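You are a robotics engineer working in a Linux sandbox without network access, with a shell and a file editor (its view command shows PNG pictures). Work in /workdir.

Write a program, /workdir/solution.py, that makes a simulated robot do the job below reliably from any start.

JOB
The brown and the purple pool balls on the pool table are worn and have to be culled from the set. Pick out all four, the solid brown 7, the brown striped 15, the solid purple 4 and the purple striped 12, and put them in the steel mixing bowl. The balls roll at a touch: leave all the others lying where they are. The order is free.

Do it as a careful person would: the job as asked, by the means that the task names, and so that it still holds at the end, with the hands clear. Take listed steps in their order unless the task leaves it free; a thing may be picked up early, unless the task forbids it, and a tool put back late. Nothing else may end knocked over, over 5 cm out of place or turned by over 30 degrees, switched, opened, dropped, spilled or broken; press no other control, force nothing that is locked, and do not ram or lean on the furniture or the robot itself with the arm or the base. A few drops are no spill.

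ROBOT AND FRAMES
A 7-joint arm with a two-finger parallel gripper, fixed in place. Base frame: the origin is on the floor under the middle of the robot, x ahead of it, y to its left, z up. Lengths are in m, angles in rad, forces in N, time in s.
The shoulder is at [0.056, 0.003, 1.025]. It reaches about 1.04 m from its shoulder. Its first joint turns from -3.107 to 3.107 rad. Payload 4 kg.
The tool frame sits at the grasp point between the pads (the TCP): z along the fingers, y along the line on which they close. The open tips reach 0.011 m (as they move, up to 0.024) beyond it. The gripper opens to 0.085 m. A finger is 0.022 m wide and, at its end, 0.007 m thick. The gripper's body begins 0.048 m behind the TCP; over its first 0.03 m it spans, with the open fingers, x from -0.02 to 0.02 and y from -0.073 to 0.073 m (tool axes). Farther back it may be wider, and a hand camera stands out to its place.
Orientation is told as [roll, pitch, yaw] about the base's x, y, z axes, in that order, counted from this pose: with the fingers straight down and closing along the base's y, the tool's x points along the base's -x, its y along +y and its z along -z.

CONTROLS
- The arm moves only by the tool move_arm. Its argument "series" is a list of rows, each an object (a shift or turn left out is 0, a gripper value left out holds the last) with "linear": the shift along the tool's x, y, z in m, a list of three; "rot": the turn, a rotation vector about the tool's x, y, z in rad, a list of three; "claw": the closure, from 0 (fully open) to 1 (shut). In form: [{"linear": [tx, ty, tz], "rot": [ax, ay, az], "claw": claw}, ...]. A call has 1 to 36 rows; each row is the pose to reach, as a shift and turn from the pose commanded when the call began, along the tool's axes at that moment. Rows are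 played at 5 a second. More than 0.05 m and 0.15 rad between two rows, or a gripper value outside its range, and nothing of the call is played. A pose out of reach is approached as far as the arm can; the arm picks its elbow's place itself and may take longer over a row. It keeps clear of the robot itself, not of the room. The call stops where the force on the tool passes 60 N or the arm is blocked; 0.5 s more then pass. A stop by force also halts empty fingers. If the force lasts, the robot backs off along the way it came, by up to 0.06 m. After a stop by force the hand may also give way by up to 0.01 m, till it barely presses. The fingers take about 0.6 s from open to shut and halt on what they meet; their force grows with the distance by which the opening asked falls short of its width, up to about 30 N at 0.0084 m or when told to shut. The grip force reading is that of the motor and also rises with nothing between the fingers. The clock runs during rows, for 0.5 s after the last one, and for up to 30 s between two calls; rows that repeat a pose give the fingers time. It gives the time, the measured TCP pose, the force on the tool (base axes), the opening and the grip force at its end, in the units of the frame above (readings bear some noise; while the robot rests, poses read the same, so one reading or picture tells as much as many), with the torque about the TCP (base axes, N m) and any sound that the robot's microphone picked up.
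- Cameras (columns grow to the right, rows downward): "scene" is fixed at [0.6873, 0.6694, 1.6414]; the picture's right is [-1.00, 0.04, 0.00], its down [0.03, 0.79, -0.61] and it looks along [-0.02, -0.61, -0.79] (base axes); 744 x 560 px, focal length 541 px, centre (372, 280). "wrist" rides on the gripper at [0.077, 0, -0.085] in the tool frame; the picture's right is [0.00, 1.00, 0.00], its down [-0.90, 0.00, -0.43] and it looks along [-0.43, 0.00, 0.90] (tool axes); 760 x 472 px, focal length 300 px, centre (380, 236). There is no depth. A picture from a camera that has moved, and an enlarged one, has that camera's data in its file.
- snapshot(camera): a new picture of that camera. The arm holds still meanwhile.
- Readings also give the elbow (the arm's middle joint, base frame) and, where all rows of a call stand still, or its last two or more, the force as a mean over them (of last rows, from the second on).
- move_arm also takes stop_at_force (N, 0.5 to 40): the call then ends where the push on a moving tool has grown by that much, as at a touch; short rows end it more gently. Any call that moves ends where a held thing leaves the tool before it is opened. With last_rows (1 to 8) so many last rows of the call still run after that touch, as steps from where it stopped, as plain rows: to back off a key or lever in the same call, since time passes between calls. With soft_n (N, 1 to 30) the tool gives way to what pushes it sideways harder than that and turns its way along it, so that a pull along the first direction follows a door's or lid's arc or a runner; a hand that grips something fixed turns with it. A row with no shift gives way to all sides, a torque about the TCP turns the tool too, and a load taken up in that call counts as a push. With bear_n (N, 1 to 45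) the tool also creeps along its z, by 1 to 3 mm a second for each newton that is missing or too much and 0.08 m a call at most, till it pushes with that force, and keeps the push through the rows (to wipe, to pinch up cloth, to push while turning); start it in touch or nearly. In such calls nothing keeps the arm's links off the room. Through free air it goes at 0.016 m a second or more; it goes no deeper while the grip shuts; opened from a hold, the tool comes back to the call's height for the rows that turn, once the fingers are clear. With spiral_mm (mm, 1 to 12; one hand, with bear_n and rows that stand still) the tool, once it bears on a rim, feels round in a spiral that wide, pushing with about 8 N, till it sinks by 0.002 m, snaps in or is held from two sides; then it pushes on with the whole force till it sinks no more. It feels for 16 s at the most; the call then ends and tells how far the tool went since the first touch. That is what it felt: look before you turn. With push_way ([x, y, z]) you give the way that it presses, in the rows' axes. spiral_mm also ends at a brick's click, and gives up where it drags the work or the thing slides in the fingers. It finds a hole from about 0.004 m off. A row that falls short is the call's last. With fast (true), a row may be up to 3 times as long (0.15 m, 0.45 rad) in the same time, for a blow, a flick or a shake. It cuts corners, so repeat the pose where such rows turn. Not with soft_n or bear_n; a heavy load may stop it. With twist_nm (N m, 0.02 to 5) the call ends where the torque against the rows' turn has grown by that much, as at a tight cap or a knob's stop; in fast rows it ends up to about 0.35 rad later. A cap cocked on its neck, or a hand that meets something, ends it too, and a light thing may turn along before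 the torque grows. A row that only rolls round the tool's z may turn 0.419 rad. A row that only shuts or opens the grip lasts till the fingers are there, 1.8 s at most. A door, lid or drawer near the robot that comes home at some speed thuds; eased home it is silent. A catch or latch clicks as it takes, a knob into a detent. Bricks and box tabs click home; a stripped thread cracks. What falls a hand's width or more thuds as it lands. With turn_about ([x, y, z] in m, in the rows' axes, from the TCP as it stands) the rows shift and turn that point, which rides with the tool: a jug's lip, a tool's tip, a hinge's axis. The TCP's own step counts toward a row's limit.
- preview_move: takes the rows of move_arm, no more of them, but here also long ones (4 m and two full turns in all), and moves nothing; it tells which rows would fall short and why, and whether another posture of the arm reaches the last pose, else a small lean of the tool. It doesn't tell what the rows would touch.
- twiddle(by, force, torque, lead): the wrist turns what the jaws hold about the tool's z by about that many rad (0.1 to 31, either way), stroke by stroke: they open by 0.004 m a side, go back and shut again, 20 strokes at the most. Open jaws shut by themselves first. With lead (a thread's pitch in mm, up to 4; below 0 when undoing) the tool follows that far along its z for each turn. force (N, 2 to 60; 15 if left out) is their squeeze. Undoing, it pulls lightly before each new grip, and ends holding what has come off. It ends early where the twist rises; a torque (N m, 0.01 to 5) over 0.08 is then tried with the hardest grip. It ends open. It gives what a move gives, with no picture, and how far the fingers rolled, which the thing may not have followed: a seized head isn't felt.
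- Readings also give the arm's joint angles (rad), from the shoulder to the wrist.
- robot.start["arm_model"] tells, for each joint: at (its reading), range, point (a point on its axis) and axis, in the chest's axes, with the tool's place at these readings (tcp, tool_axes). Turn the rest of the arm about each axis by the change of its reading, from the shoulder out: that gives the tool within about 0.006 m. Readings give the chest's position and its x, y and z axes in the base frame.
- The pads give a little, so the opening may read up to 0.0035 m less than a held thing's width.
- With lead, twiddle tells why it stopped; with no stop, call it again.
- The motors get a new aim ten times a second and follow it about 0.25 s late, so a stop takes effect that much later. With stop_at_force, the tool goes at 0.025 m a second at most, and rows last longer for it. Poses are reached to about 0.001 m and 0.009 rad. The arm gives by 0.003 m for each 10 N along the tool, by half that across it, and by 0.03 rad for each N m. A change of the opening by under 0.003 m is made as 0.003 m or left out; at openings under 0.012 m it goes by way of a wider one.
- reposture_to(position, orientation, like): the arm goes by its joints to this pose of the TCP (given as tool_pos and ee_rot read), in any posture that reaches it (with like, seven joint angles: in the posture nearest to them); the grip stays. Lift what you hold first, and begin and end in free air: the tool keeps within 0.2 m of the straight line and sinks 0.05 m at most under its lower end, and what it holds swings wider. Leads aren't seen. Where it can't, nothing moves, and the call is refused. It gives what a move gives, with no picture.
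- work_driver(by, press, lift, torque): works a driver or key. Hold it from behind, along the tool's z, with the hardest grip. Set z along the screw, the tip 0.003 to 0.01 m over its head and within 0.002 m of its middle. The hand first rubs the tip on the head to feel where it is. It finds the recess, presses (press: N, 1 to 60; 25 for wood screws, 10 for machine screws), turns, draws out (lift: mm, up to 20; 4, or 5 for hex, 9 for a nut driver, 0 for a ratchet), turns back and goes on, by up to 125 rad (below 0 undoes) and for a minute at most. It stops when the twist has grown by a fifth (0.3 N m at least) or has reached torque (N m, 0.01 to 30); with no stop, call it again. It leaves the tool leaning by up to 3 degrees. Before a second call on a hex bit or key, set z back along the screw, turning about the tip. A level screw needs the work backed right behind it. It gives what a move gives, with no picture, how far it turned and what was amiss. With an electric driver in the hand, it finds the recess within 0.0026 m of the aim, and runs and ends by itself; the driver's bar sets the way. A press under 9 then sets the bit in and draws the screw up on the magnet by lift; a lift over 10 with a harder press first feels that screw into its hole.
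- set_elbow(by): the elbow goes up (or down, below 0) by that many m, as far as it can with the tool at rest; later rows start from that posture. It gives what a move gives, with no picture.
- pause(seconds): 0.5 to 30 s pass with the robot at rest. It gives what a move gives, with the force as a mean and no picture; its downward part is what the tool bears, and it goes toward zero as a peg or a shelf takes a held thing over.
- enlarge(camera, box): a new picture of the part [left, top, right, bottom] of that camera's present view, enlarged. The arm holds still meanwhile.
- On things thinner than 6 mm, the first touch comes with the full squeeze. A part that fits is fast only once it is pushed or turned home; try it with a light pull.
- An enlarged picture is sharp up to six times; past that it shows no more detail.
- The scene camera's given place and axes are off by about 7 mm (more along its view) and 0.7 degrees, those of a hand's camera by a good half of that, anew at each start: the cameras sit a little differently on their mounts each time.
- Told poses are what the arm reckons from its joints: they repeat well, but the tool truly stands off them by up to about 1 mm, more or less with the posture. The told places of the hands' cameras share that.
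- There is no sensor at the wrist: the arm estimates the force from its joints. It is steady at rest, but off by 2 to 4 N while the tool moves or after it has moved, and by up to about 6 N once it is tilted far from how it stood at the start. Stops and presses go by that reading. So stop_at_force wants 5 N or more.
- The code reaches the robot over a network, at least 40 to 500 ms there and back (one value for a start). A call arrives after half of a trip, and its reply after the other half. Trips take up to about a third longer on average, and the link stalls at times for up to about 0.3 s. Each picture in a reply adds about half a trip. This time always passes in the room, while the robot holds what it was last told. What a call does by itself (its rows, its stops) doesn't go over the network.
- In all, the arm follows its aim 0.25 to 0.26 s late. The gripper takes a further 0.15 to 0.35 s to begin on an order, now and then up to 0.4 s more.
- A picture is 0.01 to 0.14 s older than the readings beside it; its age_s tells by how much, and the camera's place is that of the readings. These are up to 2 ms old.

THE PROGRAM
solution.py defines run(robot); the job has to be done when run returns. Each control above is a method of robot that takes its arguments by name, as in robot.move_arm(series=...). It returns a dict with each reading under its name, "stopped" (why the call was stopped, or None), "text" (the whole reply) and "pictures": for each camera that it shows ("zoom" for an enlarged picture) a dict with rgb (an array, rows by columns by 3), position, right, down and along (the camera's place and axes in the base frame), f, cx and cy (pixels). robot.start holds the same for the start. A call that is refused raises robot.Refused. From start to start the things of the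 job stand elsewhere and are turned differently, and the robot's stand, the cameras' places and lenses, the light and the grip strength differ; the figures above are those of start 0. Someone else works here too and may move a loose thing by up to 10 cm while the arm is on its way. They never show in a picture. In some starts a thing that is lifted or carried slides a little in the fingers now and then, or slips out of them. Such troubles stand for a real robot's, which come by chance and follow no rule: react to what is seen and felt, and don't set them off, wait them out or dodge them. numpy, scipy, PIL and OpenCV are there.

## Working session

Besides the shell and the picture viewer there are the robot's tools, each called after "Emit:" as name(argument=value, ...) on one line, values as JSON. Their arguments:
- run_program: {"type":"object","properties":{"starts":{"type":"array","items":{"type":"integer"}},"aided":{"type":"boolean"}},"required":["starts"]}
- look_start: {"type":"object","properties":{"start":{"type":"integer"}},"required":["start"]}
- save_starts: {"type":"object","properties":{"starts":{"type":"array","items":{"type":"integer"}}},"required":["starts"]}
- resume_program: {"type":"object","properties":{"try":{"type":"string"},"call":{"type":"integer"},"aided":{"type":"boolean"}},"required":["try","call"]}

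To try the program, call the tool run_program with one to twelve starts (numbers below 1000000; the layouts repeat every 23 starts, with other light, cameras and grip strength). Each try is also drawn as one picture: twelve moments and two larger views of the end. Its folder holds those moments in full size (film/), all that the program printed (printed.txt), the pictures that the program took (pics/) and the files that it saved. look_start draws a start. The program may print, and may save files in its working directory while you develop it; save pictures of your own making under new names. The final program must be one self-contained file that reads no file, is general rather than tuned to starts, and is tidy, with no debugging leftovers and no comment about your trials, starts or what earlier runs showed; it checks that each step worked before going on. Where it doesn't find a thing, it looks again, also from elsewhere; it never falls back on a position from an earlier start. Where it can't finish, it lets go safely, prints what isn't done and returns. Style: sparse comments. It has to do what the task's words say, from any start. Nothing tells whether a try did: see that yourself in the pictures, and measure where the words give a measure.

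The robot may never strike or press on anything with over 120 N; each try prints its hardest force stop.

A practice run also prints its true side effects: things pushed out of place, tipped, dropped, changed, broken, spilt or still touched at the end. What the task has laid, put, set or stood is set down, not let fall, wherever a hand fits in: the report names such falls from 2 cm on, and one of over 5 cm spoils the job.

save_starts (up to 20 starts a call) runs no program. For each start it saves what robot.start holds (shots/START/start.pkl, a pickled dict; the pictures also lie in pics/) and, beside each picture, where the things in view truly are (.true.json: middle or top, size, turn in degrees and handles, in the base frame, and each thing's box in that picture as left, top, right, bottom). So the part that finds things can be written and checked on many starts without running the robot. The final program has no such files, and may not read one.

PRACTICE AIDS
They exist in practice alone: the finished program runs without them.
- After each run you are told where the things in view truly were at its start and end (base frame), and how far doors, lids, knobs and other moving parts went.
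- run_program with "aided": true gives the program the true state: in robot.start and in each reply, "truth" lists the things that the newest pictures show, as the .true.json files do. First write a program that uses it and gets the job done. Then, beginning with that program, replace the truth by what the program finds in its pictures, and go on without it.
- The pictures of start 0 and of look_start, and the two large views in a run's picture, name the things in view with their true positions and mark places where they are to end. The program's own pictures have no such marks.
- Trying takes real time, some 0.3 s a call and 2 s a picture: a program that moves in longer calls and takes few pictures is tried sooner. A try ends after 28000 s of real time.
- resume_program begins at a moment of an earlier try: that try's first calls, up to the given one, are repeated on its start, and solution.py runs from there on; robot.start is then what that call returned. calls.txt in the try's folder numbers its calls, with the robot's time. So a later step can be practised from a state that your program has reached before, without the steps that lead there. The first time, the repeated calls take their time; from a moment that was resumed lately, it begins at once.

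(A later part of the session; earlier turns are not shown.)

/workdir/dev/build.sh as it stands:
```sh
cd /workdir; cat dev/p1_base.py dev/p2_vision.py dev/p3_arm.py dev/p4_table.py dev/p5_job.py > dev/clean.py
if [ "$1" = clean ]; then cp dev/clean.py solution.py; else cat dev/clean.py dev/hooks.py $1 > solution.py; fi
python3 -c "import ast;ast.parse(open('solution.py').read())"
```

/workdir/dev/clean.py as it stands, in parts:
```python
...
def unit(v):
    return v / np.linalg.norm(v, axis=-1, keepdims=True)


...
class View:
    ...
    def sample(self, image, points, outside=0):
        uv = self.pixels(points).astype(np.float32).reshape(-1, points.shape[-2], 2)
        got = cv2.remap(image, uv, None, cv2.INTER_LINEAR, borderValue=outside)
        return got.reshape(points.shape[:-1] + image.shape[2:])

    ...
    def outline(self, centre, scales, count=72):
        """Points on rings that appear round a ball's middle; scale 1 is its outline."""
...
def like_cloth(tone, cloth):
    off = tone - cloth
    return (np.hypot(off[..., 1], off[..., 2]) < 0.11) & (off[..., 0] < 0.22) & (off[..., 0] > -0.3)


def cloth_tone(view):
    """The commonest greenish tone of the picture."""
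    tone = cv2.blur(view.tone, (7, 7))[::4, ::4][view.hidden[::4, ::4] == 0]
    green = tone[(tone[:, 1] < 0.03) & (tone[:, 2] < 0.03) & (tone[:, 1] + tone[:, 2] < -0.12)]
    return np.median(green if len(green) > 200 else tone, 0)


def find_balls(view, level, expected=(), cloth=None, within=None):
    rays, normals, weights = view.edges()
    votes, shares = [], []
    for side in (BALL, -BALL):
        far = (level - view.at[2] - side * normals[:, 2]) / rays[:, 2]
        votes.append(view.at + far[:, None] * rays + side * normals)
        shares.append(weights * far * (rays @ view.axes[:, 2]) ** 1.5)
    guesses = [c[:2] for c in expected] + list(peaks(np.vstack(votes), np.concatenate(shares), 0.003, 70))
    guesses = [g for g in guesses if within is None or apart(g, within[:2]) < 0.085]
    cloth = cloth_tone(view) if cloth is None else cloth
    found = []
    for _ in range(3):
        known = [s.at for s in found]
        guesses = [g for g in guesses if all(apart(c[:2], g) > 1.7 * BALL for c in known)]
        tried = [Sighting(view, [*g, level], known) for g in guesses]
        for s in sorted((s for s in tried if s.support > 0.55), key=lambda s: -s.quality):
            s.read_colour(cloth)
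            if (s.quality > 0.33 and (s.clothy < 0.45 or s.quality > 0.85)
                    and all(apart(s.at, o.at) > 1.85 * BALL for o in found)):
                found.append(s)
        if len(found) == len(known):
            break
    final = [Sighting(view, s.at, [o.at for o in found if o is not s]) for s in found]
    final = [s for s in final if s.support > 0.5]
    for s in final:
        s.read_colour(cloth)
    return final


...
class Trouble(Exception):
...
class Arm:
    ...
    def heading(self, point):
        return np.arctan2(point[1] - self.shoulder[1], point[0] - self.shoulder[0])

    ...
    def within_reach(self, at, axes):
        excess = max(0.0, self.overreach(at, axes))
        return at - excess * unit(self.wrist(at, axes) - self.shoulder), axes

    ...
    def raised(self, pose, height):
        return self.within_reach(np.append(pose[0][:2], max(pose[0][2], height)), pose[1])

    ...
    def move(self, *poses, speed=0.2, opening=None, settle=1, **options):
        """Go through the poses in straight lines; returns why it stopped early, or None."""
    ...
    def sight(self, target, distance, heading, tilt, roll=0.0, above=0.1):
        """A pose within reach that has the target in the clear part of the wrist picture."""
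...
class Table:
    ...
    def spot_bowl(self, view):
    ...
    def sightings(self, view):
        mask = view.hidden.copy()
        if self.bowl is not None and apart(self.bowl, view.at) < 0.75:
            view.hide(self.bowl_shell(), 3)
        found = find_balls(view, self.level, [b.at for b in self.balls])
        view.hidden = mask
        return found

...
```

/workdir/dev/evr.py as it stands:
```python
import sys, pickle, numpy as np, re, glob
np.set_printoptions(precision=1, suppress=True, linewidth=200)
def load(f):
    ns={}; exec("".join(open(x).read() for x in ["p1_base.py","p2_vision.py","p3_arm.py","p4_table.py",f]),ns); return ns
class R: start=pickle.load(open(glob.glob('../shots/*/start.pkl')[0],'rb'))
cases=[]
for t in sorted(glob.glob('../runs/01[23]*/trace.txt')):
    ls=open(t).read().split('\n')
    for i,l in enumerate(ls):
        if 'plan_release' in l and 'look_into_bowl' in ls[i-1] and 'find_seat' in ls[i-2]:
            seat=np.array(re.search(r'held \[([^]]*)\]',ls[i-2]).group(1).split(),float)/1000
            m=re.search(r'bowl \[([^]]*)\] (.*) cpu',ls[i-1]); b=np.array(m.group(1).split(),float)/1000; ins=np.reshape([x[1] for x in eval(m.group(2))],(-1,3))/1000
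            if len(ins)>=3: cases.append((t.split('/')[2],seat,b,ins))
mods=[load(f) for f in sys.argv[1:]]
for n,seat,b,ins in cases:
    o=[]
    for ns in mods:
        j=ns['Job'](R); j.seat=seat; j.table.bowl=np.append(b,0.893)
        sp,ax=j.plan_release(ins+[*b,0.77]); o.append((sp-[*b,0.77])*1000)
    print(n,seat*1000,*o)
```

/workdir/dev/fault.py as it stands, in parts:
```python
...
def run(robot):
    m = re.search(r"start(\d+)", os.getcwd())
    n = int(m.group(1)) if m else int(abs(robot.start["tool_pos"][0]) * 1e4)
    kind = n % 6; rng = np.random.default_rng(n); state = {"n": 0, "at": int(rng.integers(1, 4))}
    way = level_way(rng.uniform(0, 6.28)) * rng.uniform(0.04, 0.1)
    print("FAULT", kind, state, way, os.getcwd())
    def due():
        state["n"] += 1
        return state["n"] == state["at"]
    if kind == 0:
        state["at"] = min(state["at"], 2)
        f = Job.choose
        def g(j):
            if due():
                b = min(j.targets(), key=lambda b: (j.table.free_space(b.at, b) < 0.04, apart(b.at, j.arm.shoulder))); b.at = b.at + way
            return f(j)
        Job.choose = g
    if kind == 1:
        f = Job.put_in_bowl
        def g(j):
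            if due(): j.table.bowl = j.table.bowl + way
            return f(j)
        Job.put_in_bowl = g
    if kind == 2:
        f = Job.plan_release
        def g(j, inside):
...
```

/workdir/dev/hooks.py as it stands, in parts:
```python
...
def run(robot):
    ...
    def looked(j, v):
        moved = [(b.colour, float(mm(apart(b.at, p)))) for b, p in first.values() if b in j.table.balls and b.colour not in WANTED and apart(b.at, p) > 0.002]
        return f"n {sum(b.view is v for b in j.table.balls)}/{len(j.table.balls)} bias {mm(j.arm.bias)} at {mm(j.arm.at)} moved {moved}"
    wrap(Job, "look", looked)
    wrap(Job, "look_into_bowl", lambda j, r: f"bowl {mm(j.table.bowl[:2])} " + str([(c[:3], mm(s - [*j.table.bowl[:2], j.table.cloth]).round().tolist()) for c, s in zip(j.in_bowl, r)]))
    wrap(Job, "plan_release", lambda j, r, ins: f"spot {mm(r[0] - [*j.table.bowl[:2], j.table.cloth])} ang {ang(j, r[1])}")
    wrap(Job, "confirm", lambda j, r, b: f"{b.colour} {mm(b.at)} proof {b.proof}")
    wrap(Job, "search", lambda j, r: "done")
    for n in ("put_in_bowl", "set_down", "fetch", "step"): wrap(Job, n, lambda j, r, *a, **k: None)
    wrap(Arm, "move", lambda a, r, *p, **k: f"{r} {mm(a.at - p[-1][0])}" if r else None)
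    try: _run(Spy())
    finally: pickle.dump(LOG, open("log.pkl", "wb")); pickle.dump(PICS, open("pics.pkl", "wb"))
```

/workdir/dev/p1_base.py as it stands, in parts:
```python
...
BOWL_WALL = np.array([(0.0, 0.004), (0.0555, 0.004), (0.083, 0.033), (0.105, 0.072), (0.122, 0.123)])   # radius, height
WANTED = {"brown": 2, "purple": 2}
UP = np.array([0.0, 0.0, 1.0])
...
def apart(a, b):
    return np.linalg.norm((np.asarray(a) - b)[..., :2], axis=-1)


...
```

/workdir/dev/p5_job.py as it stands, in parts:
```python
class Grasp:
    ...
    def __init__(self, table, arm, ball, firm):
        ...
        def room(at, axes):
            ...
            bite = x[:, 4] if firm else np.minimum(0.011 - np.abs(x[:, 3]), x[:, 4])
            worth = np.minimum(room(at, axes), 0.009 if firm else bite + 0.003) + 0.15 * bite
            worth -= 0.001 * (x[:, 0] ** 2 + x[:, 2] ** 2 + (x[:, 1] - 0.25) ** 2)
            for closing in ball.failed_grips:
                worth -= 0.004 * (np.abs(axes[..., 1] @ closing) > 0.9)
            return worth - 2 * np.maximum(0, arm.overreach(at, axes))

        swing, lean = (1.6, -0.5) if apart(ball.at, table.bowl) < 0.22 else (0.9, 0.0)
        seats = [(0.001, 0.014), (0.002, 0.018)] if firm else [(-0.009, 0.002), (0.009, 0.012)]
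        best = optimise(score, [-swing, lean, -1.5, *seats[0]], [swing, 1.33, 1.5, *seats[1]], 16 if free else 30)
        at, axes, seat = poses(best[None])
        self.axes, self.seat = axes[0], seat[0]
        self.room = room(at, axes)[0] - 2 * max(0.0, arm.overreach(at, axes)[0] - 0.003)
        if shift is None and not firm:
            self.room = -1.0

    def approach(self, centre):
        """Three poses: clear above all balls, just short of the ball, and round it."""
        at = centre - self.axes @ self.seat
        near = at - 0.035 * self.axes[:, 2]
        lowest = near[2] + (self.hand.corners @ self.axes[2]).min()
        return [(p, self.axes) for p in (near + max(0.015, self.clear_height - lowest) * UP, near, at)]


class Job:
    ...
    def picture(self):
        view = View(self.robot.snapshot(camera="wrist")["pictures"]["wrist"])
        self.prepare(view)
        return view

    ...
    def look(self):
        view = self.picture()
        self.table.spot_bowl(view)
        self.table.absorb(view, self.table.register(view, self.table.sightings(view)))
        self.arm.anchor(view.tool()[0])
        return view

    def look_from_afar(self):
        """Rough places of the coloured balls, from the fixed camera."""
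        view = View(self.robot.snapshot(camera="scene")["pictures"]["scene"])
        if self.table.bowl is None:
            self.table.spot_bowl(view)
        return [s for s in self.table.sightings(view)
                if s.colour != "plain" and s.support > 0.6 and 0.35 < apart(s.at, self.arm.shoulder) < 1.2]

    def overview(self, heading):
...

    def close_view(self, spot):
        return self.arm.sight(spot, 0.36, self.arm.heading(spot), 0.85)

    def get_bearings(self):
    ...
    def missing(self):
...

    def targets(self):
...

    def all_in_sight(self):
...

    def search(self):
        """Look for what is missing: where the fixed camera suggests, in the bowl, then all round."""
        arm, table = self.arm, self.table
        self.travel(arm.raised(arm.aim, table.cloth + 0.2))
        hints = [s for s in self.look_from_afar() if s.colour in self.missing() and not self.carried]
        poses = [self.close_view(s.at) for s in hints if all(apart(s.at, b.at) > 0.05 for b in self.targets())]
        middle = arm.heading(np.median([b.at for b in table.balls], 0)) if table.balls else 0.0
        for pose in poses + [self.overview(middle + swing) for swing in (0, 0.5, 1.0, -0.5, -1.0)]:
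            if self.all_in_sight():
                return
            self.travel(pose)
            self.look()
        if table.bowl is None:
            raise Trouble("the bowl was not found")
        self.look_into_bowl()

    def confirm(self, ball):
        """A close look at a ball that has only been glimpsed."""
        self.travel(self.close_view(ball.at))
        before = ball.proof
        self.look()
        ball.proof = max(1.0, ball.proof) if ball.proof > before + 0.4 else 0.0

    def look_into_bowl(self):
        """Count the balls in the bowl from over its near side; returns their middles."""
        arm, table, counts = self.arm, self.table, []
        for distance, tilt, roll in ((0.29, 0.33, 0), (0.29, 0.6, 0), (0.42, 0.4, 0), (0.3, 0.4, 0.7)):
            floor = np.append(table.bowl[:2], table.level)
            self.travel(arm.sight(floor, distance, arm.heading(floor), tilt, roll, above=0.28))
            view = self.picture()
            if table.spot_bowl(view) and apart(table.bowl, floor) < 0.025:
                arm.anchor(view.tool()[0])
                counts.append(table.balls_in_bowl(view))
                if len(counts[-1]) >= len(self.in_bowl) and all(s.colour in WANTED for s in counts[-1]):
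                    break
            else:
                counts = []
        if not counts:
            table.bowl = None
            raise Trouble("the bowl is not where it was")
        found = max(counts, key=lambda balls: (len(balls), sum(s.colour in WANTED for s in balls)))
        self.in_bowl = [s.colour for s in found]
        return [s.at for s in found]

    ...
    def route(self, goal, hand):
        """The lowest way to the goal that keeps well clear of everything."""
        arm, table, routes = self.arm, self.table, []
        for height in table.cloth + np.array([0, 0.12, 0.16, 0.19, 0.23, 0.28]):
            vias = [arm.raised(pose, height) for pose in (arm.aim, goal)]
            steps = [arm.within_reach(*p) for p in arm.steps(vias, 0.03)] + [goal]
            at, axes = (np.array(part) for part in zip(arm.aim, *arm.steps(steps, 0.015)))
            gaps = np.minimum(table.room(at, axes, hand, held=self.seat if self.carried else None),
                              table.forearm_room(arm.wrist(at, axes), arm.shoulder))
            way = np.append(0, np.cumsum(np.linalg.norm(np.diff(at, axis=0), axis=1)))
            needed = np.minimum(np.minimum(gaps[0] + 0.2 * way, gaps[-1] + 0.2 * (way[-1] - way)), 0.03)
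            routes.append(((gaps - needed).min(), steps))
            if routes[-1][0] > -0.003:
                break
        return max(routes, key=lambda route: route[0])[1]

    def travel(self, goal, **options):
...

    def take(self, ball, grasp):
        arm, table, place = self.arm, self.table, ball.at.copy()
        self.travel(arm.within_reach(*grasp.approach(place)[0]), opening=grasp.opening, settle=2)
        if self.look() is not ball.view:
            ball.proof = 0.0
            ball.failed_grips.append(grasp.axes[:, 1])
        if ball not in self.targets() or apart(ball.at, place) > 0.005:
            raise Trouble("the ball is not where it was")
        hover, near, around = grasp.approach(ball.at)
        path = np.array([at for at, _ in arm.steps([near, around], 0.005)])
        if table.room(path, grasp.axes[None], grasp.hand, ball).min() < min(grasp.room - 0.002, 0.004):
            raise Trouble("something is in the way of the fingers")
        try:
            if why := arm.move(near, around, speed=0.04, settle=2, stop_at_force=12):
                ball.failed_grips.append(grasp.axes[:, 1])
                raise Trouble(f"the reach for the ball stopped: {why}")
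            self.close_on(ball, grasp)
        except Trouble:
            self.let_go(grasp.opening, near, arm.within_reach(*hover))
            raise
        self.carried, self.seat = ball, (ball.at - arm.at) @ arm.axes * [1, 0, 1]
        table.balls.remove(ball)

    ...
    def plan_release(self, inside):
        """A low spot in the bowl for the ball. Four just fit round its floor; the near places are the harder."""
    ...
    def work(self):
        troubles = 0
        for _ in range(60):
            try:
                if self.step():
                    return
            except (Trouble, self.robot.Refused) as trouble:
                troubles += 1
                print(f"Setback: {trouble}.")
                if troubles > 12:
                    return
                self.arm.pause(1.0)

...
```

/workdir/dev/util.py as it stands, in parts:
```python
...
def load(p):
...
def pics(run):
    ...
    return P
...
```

```bash
cd /workdir/dev; python3 - <<'E'
def sub(s,old,new):
    assert s.count(old)==1,old
    return s.replace(old,new)
s=open('p1_base.py').read()
s=sub(s,'WANTED = {','OVER_RIM = 0.19         # height of the tool above the cloth on longer ways\nWANTED = {')
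open('p1_base.py','w').write(s)
s=open('p5_job.py').read()
s=sub(s,'''        return [s for s in self.table.sightings(view)
                if s.colour != "plain" and s.support > 0.6 and 0.35 < apart(s.at, self.arm.shoulder) < 1.2]
''','''        cloth = cloth_tone(view)
        return [s for s in self.table.sightings(view)
                if s.colour != "plain" and s.support > 0.6 and 0.35 < apart(s.at, self.arm.shoulder) < 1.2
                and like_cloth(view.sample(view.tone, view.outline(s.at, [1.5, 2.5])), cloth).mean() > 0.2]
''')
s=sub(s,'''        return self.arm.sight(spot, 0.36, self.arm.heading(spot), 0.85)
''','''        tilt = np.interp(apart(spot, self.arm.shoulder), [0.4, 0.75], [0.25, 0.85])
        return self.arm.sight(spot, 0.36, self.arm.heading(spot), tilt)
''')
a=s.index("    def search(self):"); b=s.index("    def confirm(self")
s=s[:a]+'''    def search(self):
        """Look for what is missing: below the hand, in the bowl, where the fixed camera suggests, then all round."""
        arm, table = self.arm, self.table
        self.travel(arm.raised(arm.aim, table.cloth + OVER_RIM))
        self.look()
        if table.bowl is not None and not self.all_in_sight():
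            self.look_into_bowl()
        if self.all_in_sight():
            return
        hints = [s for s in self.look_from_afar() if s.colour in self.missing() and not self.carried]
        poses = [self.close_view(s.at) for s in hints if all(apart(s.at, b.at) > 0.05 for b in self.targets())]
        middle = arm.heading(np.median([b.at for b in table.balls], 0)) if table.balls else 0.0
        for pose in poses + [self.overview(middle + swing) for swing in (0, 0.5, 1.0, -0.5, -1.0)]:
            self.travel(pose)
            self.look()
            if self.all_in_sight():
                return
        if table.bowl is None:
            raise Trouble("the bowl was not found")

'''+s[b:]
s=sub(s,'''        self.in_bowl = [s.colour for s in found]
''','''        colours = [s.colour for s in found]
        if len(colours) != len(self.in_bowl) or "plain" not in colours:     # a striped ball may show only its white cap
            self.in_bowl = colours
''')
s=sub(s,'''        for height in table.cloth + np.array([0, 0.12, 0.16, 0.19, 0.23, 0.28]):
            vias = [arm.raised(pose, height) for pose in (arm.aim, goal)]
''','''        low = [0, 0.12, 0.16] if apart(arm.aim[0], goal[0]) < 0.12 else []
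        for height in low + [OVER_RIM, 0.23, 0.28]:
            vias = [arm.raised(pose, table.cloth + height) for pose in (arm.aim, goal)]
''')
a=s.index("    def take(self"); b=s.index("        try:\n            if why := arm.move(near, around")
s=s[:a]+'''    def check_way(self, ball, grasp):
        hover, near, around = (at for at, _ in grasp.approach(ball.at))
        path = np.vstack([np.linspace(hover, near, 6), np.linspace(near, around, 8)])
        if self.table.room(path, grasp.axes[None], grasp.hand, ball).min() < min(grasp.room - 0.002, 0.004):
            raise Trouble("something is in the way of the fingers")

    def hover_over(self, ball, grasp):
        """Come to just above the ball, and make sure that nothing has changed on the way."""
        arm, table, place = self.arm, self.table, ball.at.copy()
        hover = arm.within_reach(*grasp.approach(place)[0])
        if apart(place, table.bowl) < 0.35 and apart(place, arm.at) > 0.12:
            self.travel(arm.raised(hover, table.cloth + OVER_RIM))
            table.spot_bowl(self.picture())
            self.check_way(ball, grasp)
        self.travel(hover, opening=grasp.opening, settle=2)
        if self.look() is not ball.view:
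            ball.proof = 0.0
            ball.failed_grips.append(grasp.axes[:, 1])
        if ball not in self.targets() or apart(ball.at, place) > 0.005:
            raise Trouble("the ball is not where it was")
        self.check_way(ball, grasp)

    def take(self, ball, grasp):
        arm, table = self.arm, self.table
        self.hover_over(ball, grasp)
        hover, near, around = grasp.approach(ball.at)
'''+s[b:]
s=sub(s,"            except (Trouble, self.robot.Refused) as trouble:\n                troubles += 1","            except Exception as trouble:\n                troubles += 1")
open('p5_job.py','w').write(s)
h=open('hooks.py').read()
h=sub(h,'"fetch", "step")','"fetch", "step", "hover_over")')
open('hooks.py','w').write(h)
E
cd ..; bash dev/build.sh dev/fault.py; cd dev; cat > /tmp/t.py <<'E'
import sys; sys.path.insert(0,'/workdir/dev')
from util import *
class R:
    def __init__(s,n): s.start=pickle.load(open(f'../shots/{n}/start.pkl','rb'))
    def snapshot(s,camera): return s.start
for n in range(43):
    r=R(n); j=S.Job(r); F=j.look_from_afar()
    T=json.load(open(glob.glob(f'../shots/{n}/pics/*scene*.true.json')[0]))['things']; C=np.array([t['centre'] for t in T if t['name']=='pool ball']); B=[t['top'] for t in T if t['name']=='mixing bowl']
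    print(n,len(F),'head %.2f true %.2f'%(j.arm.heading(np.median([s.at for s in F],0)) if F else 9,j.arm.heading(C[2:].mean(0)) if len(C)>2 else 9),'bowl',None if j.table.bowl is None else (S.apart(j.table.bowl,B[0]).round(3) if B else j.table.bowl))
E
python3 /tmp/t.py
```

```text
0 11 head -0.05 true -0.04 bowl 0.017
1 12 head -0.03 true 0.02 bowl 0.015
2 11 head 0.05 true 0.07 bowl 0.011
3 12 head -0.59 true -0.59 bowl 0.005
4 11 head -0.01 true 0.02 bowl 0.016
5 12 head -0.04 true 0.02 bowl 0.021
6 11 head -0.03 true -0.04 bowl 0.013
7 9 head 0.80 true 0.80 bowl 0.017
8 10 head -0.17 true -0.10 bowl 0.006
9 12 head 0.01 true 0.02 bowl 0.009
10 12 head -0.02 true 0.02 bowl 0.008
11 11 head -0.08 true -0.09 bowl 0.01
12 12 head 0.09 true 0.14 bowl 0.013
13 7 head 0.72 true 0.74 bowl 0.015
14 8 head -0.02 true 0.02 bowl 0.008
15 11 head -0.94 true -0.97 bowl 0.007
16 11 head -0.02 true 0.02 bowl 0.014
17 8 head -0.02 true -0.02 bowl [0.704 0.282 0.893]
18 9 head 0.63 true 0.63 bowl 0.004
19 12 head -0.08 true -0.04 bowl 0.011
20 9 head -0.03 true -0.04 bowl [0.693 0.343 0.893]
21 9 head -0.10 true -0.10 bowl 0.009
22 11 head -0.16 true -0.14 bowl 0.007
23 9 head -0.06 true -0.04 bowl 0.014
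24 12 head -0.03 true 0.02 bowl 0.016
25 8 head 0.03 true 0.07 bowl 0.006
26 8 head -0.59 true -0.59 bowl 0.012
27 10 head 0.01 true 0.02 bowl 0.007
28 11 head 0.03 true 0.02 bowl 0.014
29 12 head -0.06 true -0.04 bowl 0.01
30 9 head 0.79 true 0.80 bowl 0.017
31 11 head -0.13 true -0.10 bowl 0.018
32 8 head -0.01 true 0.02 bowl 0.014
33 13 head 0.01 true 0.02 bowl 0.016
34 13 head -0.12 true -0.09 bowl 0.008
35 8 head 0.09 true 0.14 bowl 0.005
36 8 head 0.73 true 0.74 bowl [0.355 0.725 0.893]
37 9 head 0.03 true 0.02 bowl 0.029
38 11 head -0.95 true -0.97 bowl 0.006
39 9 head 0.00 true 0.02 bowl 0.016
40 8 head -0.10 true -0.02 bowl 0.007
41 10 head 0.63 true 0.63 bowl 0.005
42 10 head -0.06 true -0.04 bowl 0.004
```

```bash
cd /workdir; python3 - <<'E'
s=open('dev/fault.py').read()
s=s.replace("kind = n % 6;","kind = (0, 2, 3, 4, 5, 6, 7, 4)[n % 8];")
s=s.replace("    if kind == 1:","""    if kind == 6:
        state["at"] = 1
        f = Job.choose
        def g(j):
            if due():
                b = min(j.targets(), key=lambda b: apart(b.at, j.table.bowl)); j.table.bowl = j.table.bowl + 0.07 * unit((j.table.bowl - b.at) * [1, 1, 0])
            return f(j)
        Job.choose = g
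    if kind == 7:
        f = Job.get_bearings
        def g(j):
            f(j); j.table.bowl = None; j.table.balls.remove(j.targets()[state["at"]])
        Job.get_bearings = g
    if kind == 1:""")
open('dev/fault.py','w').write(s)
E
bash dev/build.sh dev/fault.py
```

```text
(no output)
```

Emit:
run_program(starts=[132,133,134,135,136,137,138,139,140,141,142,143], aided=true)

```text
start 132: the program ran to its end; ended at 264 s after 94 calls; force stops 0; side effects: pool ball was dropped, not set down; pool ball was let fall 16 cm into its place; picture: runs/015_start132/film.png
truly, at the start (base frame, m): pool ball middle [0.702, -0.052, 0.799], turned -167.0 degrees; mixing bowl top [0.705, 0.283, 0.774], turned -63.0 degrees; pool ball middle [0.779, -0.152, 0.799], turned -98.0 degrees; pool ball middle [0.836, -0.022, 0.799], turned -90.0 degrees; pool ball middle [0.939, -0.006, 0.799], turned -50.0 degrees
truly, at the end (base frame, m): pool ball middle [0.691, 0.313, 0.803], turned -161.0 degrees; mixing bowl top [0.705, 0.283, 0.774], turned -63.0 degrees; pool ball middle [0.746, 0.297, 0.803], turned -103.0 degrees; pool ball middle [0.669, 0.26, 0.803], turned -17.0 degrees; pool ball middle [0.724, 0.244, 0.803], turned 32.0 degrees; steel mixing bowl middle [0.705, 0.283, 0.832], turned -63.0 degrees
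FAULT 5 {'n': 0, 'at': 3} [ 0.0283229  -0.07983592  0.        ] /workdir/runs/015_start132
let fall at [0.7 0.3 1. ]
Setback: the brown ball slipped out of the fingers.
Done: both brown and both purple balls are in the bowl.

start 133: the program ran to its end; ended at 298 s after 98 calls; force stops 0; side effects: none; picture: runs/015_start133/film.png
truly, at the start (base frame, m): pool ball middle [0.65, 0.354, 0.799], turned 178.0 degrees; mixing bowl top [0.481, 0.581, 0.774], turned 135.0 degrees; pool ball middle [0.849, 0.25, 0.799], turned 111.0 degrees; pool ball middle [0.79, 0.495, 0.799], turned 112.0 degrees; pool ball middle [0.774, 0.554, 0.799], turned -5.0 degrees
truly, at the end (base frame, m): pool ball middle [0.439, 0.578, 0.803], turned 162.0 degrees; mixing bowl top [0.481, 0.581, 0.774], turned 135.0 degrees; pool ball middle [0.479, 0.538, 0.803], turned -168.0 degrees; pool ball middle [0.475, 0.623, 0.803], turned 164.0 degrees; pool ball middle [0.515, 0.583, 0.803], turned -32.0 degrees; steel mixing bowl middle [0.481, 0.581, 0.832], turned 135.0 degrees; pool ball middle [0.758, 0.613, 0.799], turned 95.0 degrees; pool ball middle [0.742, 0.672, 0.799], turned 8.0 degrees
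FAULT 6 {'n': 0, 'at': 2} [-0.06147737 -0.00462298  0.        ] /workdir/runs/015_start133
Done: both brown and both purple balls are in the bowl.

start 134: the program ran to its end; ended at 246 s after 97 calls; force stops 0; side effects: none; picture: runs/015_start134/film.png
truly, at the start (base frame, m): pool ball middle [0.719, -0.073, 0.799], turned -1.0 degrees; mixing bowl top [0.696, 0.39, 0.774], turned 21.0 degrees; pool ball middle [0.829, -0.287, 0.799], turned 159.0 degrees; pool ball middle [0.958, -0.059, 0.799], turned 67.0 degrees; pool ball middle [0.989, -0.006, 0.799], turned -50.0 degrees
truly, at the end (base frame, m): pool ball middle [0.655, 0.403, 0.803], turned -2.0 degrees; mixing bowl top [0.696, 0.39, 0.774], turned 21.0 degrees; pool ball middle [0.687, 0.349, 0.803], turned -108.0 degrees; pool ball middle [0.705, 0.431, 0.803], turned 122.0 degrees; pool ball middle [0.737, 0.383, 0.803], turned -63.0 degrees; steel mixing bowl middle [0.696, 0.39, 0.832], turned 21.0 degrees
FAULT 7 {'n': 0, 'at': 3} [-0.0726281  -0.00182904  0.        ] /workdir/runs/015_start134
Done: both brown and both purple balls are in the bowl.

start 135: the program ran to its end; ended at 271 s after 110 calls; force stops 0; side effects: none; picture: runs/015_start135/film.png
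truly, at the start (base frame, m): pool ball middle [0.751, -0.027, 0.799], turned -79.0 degrees; mixing bowl top [0.701, 0.345, 0.774], turned -111.0 degrees; pool ball middle [0.83, -0.142, 0.799], turned -176.0 degrees; pool ball middle [0.958, -0.059, 0.799], turned 67.0 degrees; pool ball middle [0.989, -0.006, 0.799], turned -50.0 degrees
truly, at the end (base frame, m): pool ball middle [0.734, 0.334, 0.803], turned 164.0 degrees; mixing bowl top [0.701, 0.345, 0.774], turned -111.0 degrees; pool ball middle [0.66, 0.357, 0.803], turned 167.0 degrees; pool ball middle [0.684, 0.305, 0.803], turned 133.0 degrees; pool ball middle [0.71, 0.387, 0.803], turned 27.0 degrees; steel mixing bowl middle [0.701, 0.345, 0.832], turned -111.0 degrees
FAULT 4 {'n': 0, 'at': 2} [-0.01797431  0.09231153  0.        ] /workdir/runs/015_start135
let fall at [0.7 0.1 1. ]
Setback: the purple ball slipped out of the fingers.
Done: both brown and both purple balls are in the bowl.

start 136: the program ran to its end; ended at 254 s after 97 calls; force stops 0; side effects: none; picture: runs/015_start136/film.png
truly, at the start (base frame, m): pool ball middle [0.683, -0.077, 0.799], turned 80.0 degrees; mixing bowl top [0.841, 0.295, 0.774], turned 157.0 degrees; pool ball middle [0.812, -0.265, 0.799], turned 139.0 degrees; pool ball middle [0.908, -0.109, 0.799], turned 67.0 degrees; pool ball middle [0.939, -0.056, 0.799], turned -50.0 degrees
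truly, at the end (base frame, m): pool ball middle [0.8, 0.305, 0.803], turned 68.0 degrees; mixing bowl top [0.841, 0.295, 0.774], turned 157.0 degrees; pool ball middle [0.83, 0.255, 0.803], turned -153.0 degrees; pool ball middle [0.879, 0.284, 0.803], turned 109.0 degrees; pool ball middle [0.85, 0.333, 0.803], turned 13.0 degrees; steel mixing bowl middle [0.841, 0.295, 0.832], turned 157.0 degrees; pool ball middle [1.0, 0.05, 0.799], turned -37.0 degrees; pool ball middle [0.969, -0.003, 0.799], turned 50.0 degrees
FAULT 0 {'n': 0, 'at': 3} [0.04249302 0.02005731 0.        ] /workdir/runs/015_start136
Setback: the ball is not where it was.
Done: both brown and both purple balls are in the bowl.

start 137: the program ran to its end; ended at 249 s after 101 calls; force stops 0; side effects: none; picture: runs/015_start137/film.png
truly, at the start (base frame, m): pool ball middle [0.681, -0.154, 0.799], turned -111.0 degrees; mixing bowl top [0.68, 0.228, 0.774], turned 131.0 degrees; pool ball middle [0.795, -0.336, 0.799], turned -108.0 degrees; pool ball middle [0.958, -0.159, 0.799], turned 67.0 degrees; pool ball middle [0.989, -0.106, 0.799], turned -50.0 degrees
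truly, at the end (base frame, m): pool ball middle [0.652, 0.248, 0.803], turned -106.0 degrees; mixing bowl top [0.68, 0.228, 0.774], turned 131.0 degrees; pool ball middle [0.659, 0.191, 0.803], turned -17.0 degrees; pool ball middle [0.715, 0.203, 0.803], turned 63.0 degrees; pool ball middle [0.707, 0.261, 0.803], turned 7.0 degrees; steel mixing bowl middle [0.68, 0.228, 0.832], turned 131.0 degrees
FAULT 2 {'n': 0, 'at': 2} [-0.01022661  0.06481518  0.        ] /workdir/runs/015_start137
Setback: the bowl may have been moved.
Done: both brown and both purple balls are in the bowl.

start 138: the program ran to its end; ended at 280 s after 108 calls; force stops 0; side effects: none; picture: runs/015_start138/film.png
truly, at the start (base frame, m): pool ball middle [0.742, -0.095, 0.799], turned -107.0 degrees; mixing bowl top [0.711, 0.388, 0.774], turned -98.0 degrees; pool ball middle [0.803, -0.244, 0.799], turned -91.0 degrees; pool ball middle [0.958, -0.059, 0.799], turned 67.0 degrees; pool ball middle [0.989, -0.006, 0.799], turned -50.0 degrees
truly, at the end (base frame, m): pool ball middle [0.671, 0.403, 0.803], turned -105.0 degrees; mixing bowl top [0.711, 0.388, 0.774], turned -98.0 degrees; pool ball middle [0.702, 0.347, 0.803], turned -2.0 degrees; pool ball middle [0.721, 0.429, 0.803], turned 115.0 degrees; pool ball middle [0.752, 0.38, 0.803], turned -63.0 degrees; steel mixing bowl middle [0.711, 0.388, 0.832], turned -98.0 degrees
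FAULT 3 {'n': 0, 'at': 2} [ 0.01607172 -0.07185315  0.        ] /workdir/runs/015_start138
let fall at [ 0.8 -0.2  0.8]
Done: both brown and both purple balls are in the bowl.

start 139: the program ran to its end; ended at 284 s after 108 calls; force stops 0; side effects: none; picture: runs/015_start139/film.png
truly, at the start (base frame, m): pool ball middle [0.636, -0.013, 0.799], turned -38.0 degrees; mixing bowl top [0.616, 0.429, 0.774], turned -15.0 degrees; pool ball middle [0.748, -0.085, 0.799], turned -4.0 degrees; pool ball middle [0.908, -0.009, 0.799], turned 67.0 degrees; pool ball middle [0.939, 0.044, 0.799], turned -50.0 degrees
truly, at the end (base frame, m): pool ball middle [0.574, 0.438, 0.803], turned -36.0 degrees; mixing bowl top [0.616, 0.429, 0.774], turned -15.0 degrees; pool ball middle [0.606, 0.39, 0.803], turned 83.0 degrees; pool ball middle [0.62, 0.472, 0.803], turned 121.0 degrees; pool ball middle [0.653, 0.425, 0.803], turned -64.0 degrees; steel mixing bowl middle [0.616, 0.429, 0.832], turned -15.0 degrees
FAULT 4 {'n': 0, 'at': 2} [-0.04283225 -0.02277448  0.        ] /workdir/runs/015_start139
let fall at [ 0.7 -0.1  0.9]
Setback: the purple ball slipped out of the fingers.
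Done: both brown and both purple balls are in the bowl.

start 140: the program ran to its end; ended at 278 s after 96 calls; force stops 0; side effects: pool ball was dropped, not set down; pool ball was let fall 15 cm into its place; picture: runs/015_start140/film.png
truly, at the start (base frame, m): pool ball middle [0.813, 0.004, 0.799], turned 11.0 degrees; mixing bowl top [0.653, 0.419, 0.774], turned 110.0 degrees; pool ball middle [0.871, -0.181, 0.799], turned 165.0 degrees; pool ball middle [0.958, 0.041, 0.799], turned 67.0 degrees; pool ball middle [0.989, 0.094, 0.799], turned -50.0 degrees
truly, at the end (base frame, m): pool ball middle [0.614, 0.429, 0.803], turned 31.0 degrees; mixing bowl top [0.655, 0.417, 0.774], turned 114.0 degrees; pool ball middle [0.663, 0.459, 0.803], turned -134.0 degrees; pool ball middle [0.65, 0.375, 0.803], turned 135.0 degrees; pool ball middle [0.697, 0.412, 0.803], turned -66.0 degrees; steel mixing bowl middle [0.655, 0.417, 0.832], turned 114.0 degrees
FAULT 5 {'n': 0, 'at': 2} [-0.05971641 -0.05681403  0.        ] /workdir/runs/015_start140
let fall at [0.6 0.4 1. ]
Setback: the purple ball slipped out of the fingers.
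Done: both brown and both purple balls are in the bowl.

start 141: the program ran to its end; ended at 257 s after 94 calls; force stops 0; side effects: none; picture: runs/015_start141/film.png
truly, at the start (base frame, m): pool ball middle [0.69, -0.428, 0.799], turned -128.0 degrees; mixing bowl top [0.772, -0.123, 0.774], turned -179.0 degrees; pool ball middle [0.562, -0.611, 0.799], turned -71.0 degrees; pool ball middle [0.778, -0.507, 0.799], turned 22.0 degrees; pool ball middle [0.837, -0.491, 0.799], turned -95.0 degrees
truly, at the end (base frame, m): pool ball middle [0.75, -0.086, 0.803], turned -144.0 degrees; mixing bowl top [0.772, -0.123, 0.774], turned -179.0 degrees; pool ball middle [0.733, -0.141, 0.803], turned 13.0 degrees; pool ball middle [0.806, -0.096, 0.803], turned 64.0 degrees; pool ball middle [0.789, -0.151, 0.803], turned -118.0 degrees; steel mixing bowl middle [0.772, -0.123, 0.832], turned -179.0 degrees
FAULT 6 {'n': 0, 'at': 2} [ 0.040103  -0.0007919  0.       ] /workdir/runs/015_start141
Done: both brown and both purple balls are in the bowl.

start 142: the program ran to its end; ended at 240 s after 99 calls; force stops 0; side effects: none; picture: runs/015_start142/film.png
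truly, at the start (base frame, m): pool ball middle [0.668, -0.013, 0.799], turned -129.0 degrees; mixing bowl top [0.578, 0.365, 0.774], turned 9.0 degrees; pool ball middle [0.771, -0.199, 0.799], turned -15.0 degrees; pool ball middle [0.908, -0.009, 0.799], turned 67.0 degrees; pool ball middle [0.939, 0.044, 0.799], turned -50.0 degrees; steel mixing bowl middle [0.578, 0.365, 0.832], turned 9.0 degrees
truly, at the end (base frame, m): pool ball middle [0.536, 0.374, 0.803], turned -120.0 degrees; mixing bowl top [0.578, 0.365, 0.774], turned 9.0 degrees; pool ball middle [0.574, 0.323, 0.803], turned 83.0 degrees; pool ball middle [0.586, 0.403, 0.803], turned 134.0 degrees; pool ball middle [0.62, 0.357, 0.803], turned -62.0 degrees; steel mixing bowl middle [0.578, 0.365, 0.832], turned 9.0 degrees
FAULT 7 {'n': 0, 'at': 1} [0.06157206 0.0492883  0.        ] /workdir/runs/015_start142
Done: both brown and both purple balls are in the bowl.

start 143: the program ran to its end; ended at 298 s after 106 calls; force stops 0; side effects: none; picture: runs/015_start143/film.png
truly, at the start (base frame, m): pool ball middle [0.7, 0.013, 0.799], turned -70.0 degrees; mixing bowl top [0.775, 0.421, 0.774], turned 77.0 degrees; pool ball middle [0.765, -0.21, 0.799], turned -165.0 degrees; pool ball middle [0.958, -0.009, 0.799], turned 67.0 degrees; pool ball middle [0.989, 0.044, 0.799], turned -50.0 degrees
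truly, at the end (base frame, m): pool ball middle [0.74, 0.431, 0.803], turned -117.0 degrees; mixing bowl top [0.775, 0.421, 0.774], turned 77.0 degrees; pool ball middle [0.768, 0.379, 0.803], turned -95.0 degrees; pool ball middle [0.816, 0.409, 0.803], turned 86.0 degrees; pool ball middle [0.788, 0.462, 0.803], turned 5.0 degrees; steel mixing bowl middle [0.775, 0.421, 0.832], turned 77.0 degrees
FAULT 4 {'n': 0, 'at': 3} [ 0.06956059 -0.010437    0.        ] /workdir/runs/015_start143
let fall at [0.8 0.2 1. ]
Setback: the brown ball slipped out of the fingers.
Done: both brown and both purple balls are in the bowl.
```

```bash
cd /workdir/dev; cat > /tmp/t.py <<'E'
import sys; sys.path.insert(0,'/workdir/dev')
from util import *
from scipy.spatial.transform import Rotation
np.set_printoptions(precision=1)
tot=0; big=0
for run in sorted(glob.glob('/workdir/runs/01[2345]*')):
    L=pickle.load(open(run+'/log.pkl','rb')); P={p['call']:p for p in pics(run)}
    seqs=[]; cur=[]
    for i,(n,k,r) in enumerate(L):
        if 'tool_pos' not in r or not r.get('truth'): 
            if i+1 in P and P[i+1]['held'] is not None and cur: cur.append(('est',P[i+1]['held']*1000))
            continue
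        if 0.055<r['gripper_width']<0.058 and r['grasp_force']>10:
            ax=Rotation.from_euler('xyz',r['ee_rot']).as_matrix()@S.FINGERS_DOWN
            C=np.array([t['centre'] for t in r['truth'] if t['name']=='pool ball']).reshape(-1,3)
            if not len(C): continue
            q=(C-r['tool_pos'])@ax; q=q[np.linalg.norm(q,axis=1).argmin()]*1000
            if np.linalg.norm(q)<40: cur.append((i+1,q))
        elif cur: seqs.append(cur); cur=[]
    for s in seqs:
        T=[x[1] for x in s if x[0]!='est']; tot+=1
        if np.linalg.norm(T[-1]-T[0])>4.5: big+=1; print(run[-12:],*['%s(%.0f,%.0f)'%(a,q[0],q[2]) for a,q in s])
print(big,tot)
E
python3 /tmp/t.py
```

```text
/012_start16 83(2,2) 84(0,6) 85(-0,6) est(0,5) 87(-0,6) est(-0,5) 89(-0,6)
/012_start18 14(3,1) 15(3,1) 16(3,1) 17(3,1) est(1,1) 19(3,1) est(1,2) 21(-1,4)
/012_start18 54(3,1) 55(3,1) 56(3,2) 57(-5,12) est(-7,12) 59(-5,11) est(-7,12) 61(-5,12)
/012_start18 80(4,1) 81(4,1) 82(3,2) 83(4,1) est(2,2) 85(1,2) est(1,2) 87(1,1) 88(3,2) est(2,2) 90(1,2) est(1,2) 92(1,2) 93(4,2) est(2,2) 95(2,2) est(1,2) 97(2,2) 98(4,1) est(1,2) 100(3,2) est(1,2) 102(3,9)
/012_start38 28(-0,2) 29(-1,3) 30(-1,3) 31(-2,8) est(-4,7) 33(-3,8) est(-4,8) 35(-3,8)
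/012_start38 54(0,3) 55(0,3) 56(-3,8) 57(-2,8) est(-4,8) 59(-3,8) est(-4,8) 61(-3,9) 62(-3,8) est(-4,8) 64(-3,8) est(-4,8) 66(-2,8) 67(-3,8) est(-4,8) 69(-2,8) est(-4,8) 71(-7,12)
/012_start38 90(0,2) 91(0,2) 92(0,3) 93(2,2) est(0,2) 95(0,6) est(-7,17) 97(0,12)
s/012_start5 14(1,2) 15(1,2) 16(1,2) 17(-2,8) est(-2,7) 19(-2,7) est(-2,7) 21(-2,7)
s/012_start5 54(1,2) 55(1,2) 56(1,3) 57(-2,9) est(-3,9) 59(-5,9) est(-3,9) 61(-5,9) 62(-5,12) est(-6,13) 64(-13,12) est(-12,13) 66(-13,12) 67(-12,12) est(-12,12) 69(-14,12) est(-12,12) 71(-14,12) 72(-15,13) est(-16,12) 74(-19,12) est(-16,13)
s/012_start5 95(1,3) 96(1,3) 97(1,3) 98(-1,8) est(-3,9) 100(-4,8) est(-2,8) 102(-4,8)
013_start101 14(2,-1) 15(2,-1) 16(-1,5) 17(-4,8) est(-4,9) 19(-4,9) est(-4,9) 21(-10,11)
013_start102 42(2,6) 43(2,6) 44(1,6) 45(-1,9) est(-3,10) 47(-1,9) est(-2,10) 49(-1,9)
013_start103 80(1,1) 81(1,1) 82(1,2) 83(-1,5) est(-3,7) 85(-1,5) est(-3,7) 87(-1,5)
013_start108 14(1,1) 15(1,1) 16(1,1) 17(1,1) est(1,1) 19(-2,6) est(-3,8) 21(-3,6)
013_start108 28(2,2) 29(2,2) 30(2,2) 31(1,5) est(0,5) 33(-5,12) est(-7,12) 35(-6,11)
013_start108 80(2,2) 81(2,2) 82(2,2) 83(-11,11) est(-11,12) 85(-11,12) est(-11,12) 87(-11,11)
013_start109 28(2,1) 29(2,1) 30(2,2) 31(0,6) est(-1,6) 33(-2,8) est(-2,9) 35(-2,9)
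013_start109 42(2,1) 43(2,1) 44(2,2) 45(2,2) est(1,2) 47(3,2) est(1,2) 49(1,6)
013_start109 68(2,1) 69(2,1) 70(2,2) 71(-6,12) est(-7,12) 73(-6,12) est(-7,12) 75(-6,12)
/013_start44 29(2,1) 30(2,1) 31(-1,6) est(-1,6) 33(-0,6) est(-1,7) 35(-1,6)
/013_start44 84(2,1) 85(1,2) 86(-1,7) est(-2,8) 88(-2,8) est(-2,8) 90(-2,8)
014_start120 19(0,1) 20(0,1) 21(-0,2) 22(-2,7) est(-2,6) 24(-2,6) est(-2,6) 26(-2,6)
014_start120 33(-0,2) 34(-0,2) 35(-0,3) 36(-3,8) est(-2,8) 38(-2,8) est(-3,8) 40(-3,8)
014_start123 96(3,0) 97(3,1) 98(3,1) 99(-2,8) est(-4,9) 101(-2,7) est(-3,9) 103(-2,7)
014_start125 28(2,2) 29(1,2) 30(2,2) 31(-2,6) est(-1,6) 33(-2,6)
014_start125 96(1,2) 97(1,2) 98(-1,6) 99(-6,11) est(-7,11) 101(-6,10) est(-7,11) 103(-6,11)
014_start129 14(1,1) 15(1,1) 16(1,2) 17(-3,8) est(-4,8) 19(-4,7) est(-4,8) 21(-4,8)
014_start129 44(2,0) 45(2,0) 46(0,3) 47(-4,9) est(-5,9) 49(-4,9) est(-5,9) 51(-4,9)
014_start129 84(-9,17) 85(-8,17) 86(-10,22) est(-12,24) 88(-10,22)
014_start130 14(0,2) 15(0,2) 16(-0,2) 17(-2,7) est(-3,8) 19(-2,7) est(-2,8) 21(-2,8)
014_start130 70(1,1) 71(1,1) 72(1,1) 73(-2,7) est(-3,8) 75(-3,6) est(-3,8) 77(-6,9)
014_start130 96(1,2) 97(2,2) 98(1,3) 99(-3,7) est(-5,8) 101(-3,7) est(-4,8) 103(-3,7)
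015_start132 82(2,1) 83(2,1) 84(1,2) 85(-2,7) est(-2,8) 87(-1,7) est(-2,8) 89(-1,7)
015_start133 14(1,1) 15(1,1) 16(0,1) 17(1,1) est(0,1) 19(1,1) est(0,1) 21(1,2) est(0,1) 23(-1,8)
015_start133 58(1,1) 59(1,1) 60(1,2) 61(1,2) est(0,2) 63(-1,6) est(-1,8) 65(-1,7)
015_start133 86(1,1) 87(1,1) 88(1,2) 89(-6,12) est(-6,11) 91(-10,11) est(-10,12) 93(-10,12)
015_start135 14(1,1) 15(1,1) 16(1,1) 17(-1,5) est(-1,5) 19(-2,6) est(-2,5) 21(-2,6)
015_start135 98(0,2) 99(0,2) 100(0,2) 101(-5,9) est(-5,9) 103(-5,9) est(-5,9) 105(-11,11)
015_start136 33(1,0) 34(2,0) 35(2,0) 36(2,1) est(1,1) 38(1,1) est(0,1) 40(-0,6)
015_start136 59(2,1) 60(2,1) 61(2,2) 62(-1,8) est(-2,10) 64(-0,8) est(-1,10) 66(0,8)
015_start136 85(2,2) 86(2,2) 87(1,2) 88(-1,7) est(-1,8) 90(-1,8) est(-2,9) 92(-4,11)
015_start139 70(2,1) 71(2,1) 72(2,1) 73(-1,6) est(-3,7) 75(-2,6) est(-2,7) 77(-3,8)
015_start142 21(2,-1) 22(2,-1) 23(-1,6) 24(-1,6) est(-2,6) 26(-2,6) est(-2,7) 28(-3,8)
015_start142 35(2,1) 36(2,1) 37(1,1) 38(-2,10) est(-4,12) 40(-2,11) est(-4,11) 42(-2,10)
015_start142 61(2,1) 62(2,1) 63(2,2) 64(-1,9) est(-3,10) 66(-1,8) est(-2,9) 68(-6,11)
015_start142 87(2,1) 88(2,1) 89(2,2) 90(-0,5) est(-1,6) 92(-1,5) est(-1,6) 94(-5,11)
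015_start143 28(0,1) 29(0,1) 30(1,2) 31(1,2) est(-0,2) 33(-2,8) est(-2,9) 35(-1,8)
015_start143 68(2,1) 69(2,1) 70(2,1) 71(-0,4) est(-1,4) 73(-0,4) est(-1,4) 75(-4,6)
015_start143 94(1,1) 95(1,1) 96(1,2) 97(-2,7) est(-4,8) 99(-3,7) est(-4,8) 101(-6,9)
49 291
```

```bash
cd /workdir/dev; python3 - <<'E'
def sub(s,old,new):
    assert s.count(old)==1,old
    return s.replace(old,new)
s=open('p5_job.py').read()
s=sub(s,"seats = [(0.001, 0.014), (0.002, 0.018)] if firm","seats = [(0.004, 0.014), (0.005, 0.018)] if firm")
open('p5_job.py','w').write(s)
E
cp p4_table.py /tmp/p4_old.py; sed 's/seats = \[(0.004, 0.014), (0.005, 0.018)\]/seats = [(0.001, 0.014), (0.002, 0.018)]/' p5_job.py > /tmp/p5_old.py; OMP_NUM_THREADS=1 python3 evg.py | grep -v '^$' | cut -c1-120
cat > /tmp/t.py <<'E'
import sys; sys.argv=['x','p5_job.py']
src=open('evr.py').read().split("for n,seat,b,ins in cases:")[0]; exec(src)
from multiprocessing import Pool
ns=mods[0]
def one(a):
    dist,seed=a; out=[]
    for x0 in (0.001,0.0045):
        rng=np.random.default_rng(seed); ins=np.zeros((0,3)); hd=rng.uniform(-.5,.5); b=np.array([0.056,0.003])+dist*np.array([np.cos(hd),np.sin(hd)]); hs=[]
        for k in range(4):
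            s=rng.choice([0,0,0,0,0.4,0.6,1]); seat=np.array([x0,0,0.002])+s*np.array([-0.008,0,0.010])
            j=ns['Job'](R); j.seat=seat; j.table.bowl=np.append(b,0.893)
            sp,ax=j.plan_release(ins); d=sp[:2]-b; r=np.linalg.norm(d); hs.append(sp[2]*1000-803)
            ins=np.vstack([ins,[*(b+d*min(1,0.0415/r)),0.803]])
        out.append(max(hs))
    return out
with Pool(2) as p:
  for dist in (0.55,0.7,0.8,0.84):
    r=np.array(p.map(one,[(dist,s) for s in range(8)])); print(dist,r[:,0],r[:,1])
E
OMP_NUM_THREADS=1 python3 /tmp/t.py
```

```text
Still running in the background as job /tmp/bash_jobs.1000/728caaef88e6 (pid 5050).
```

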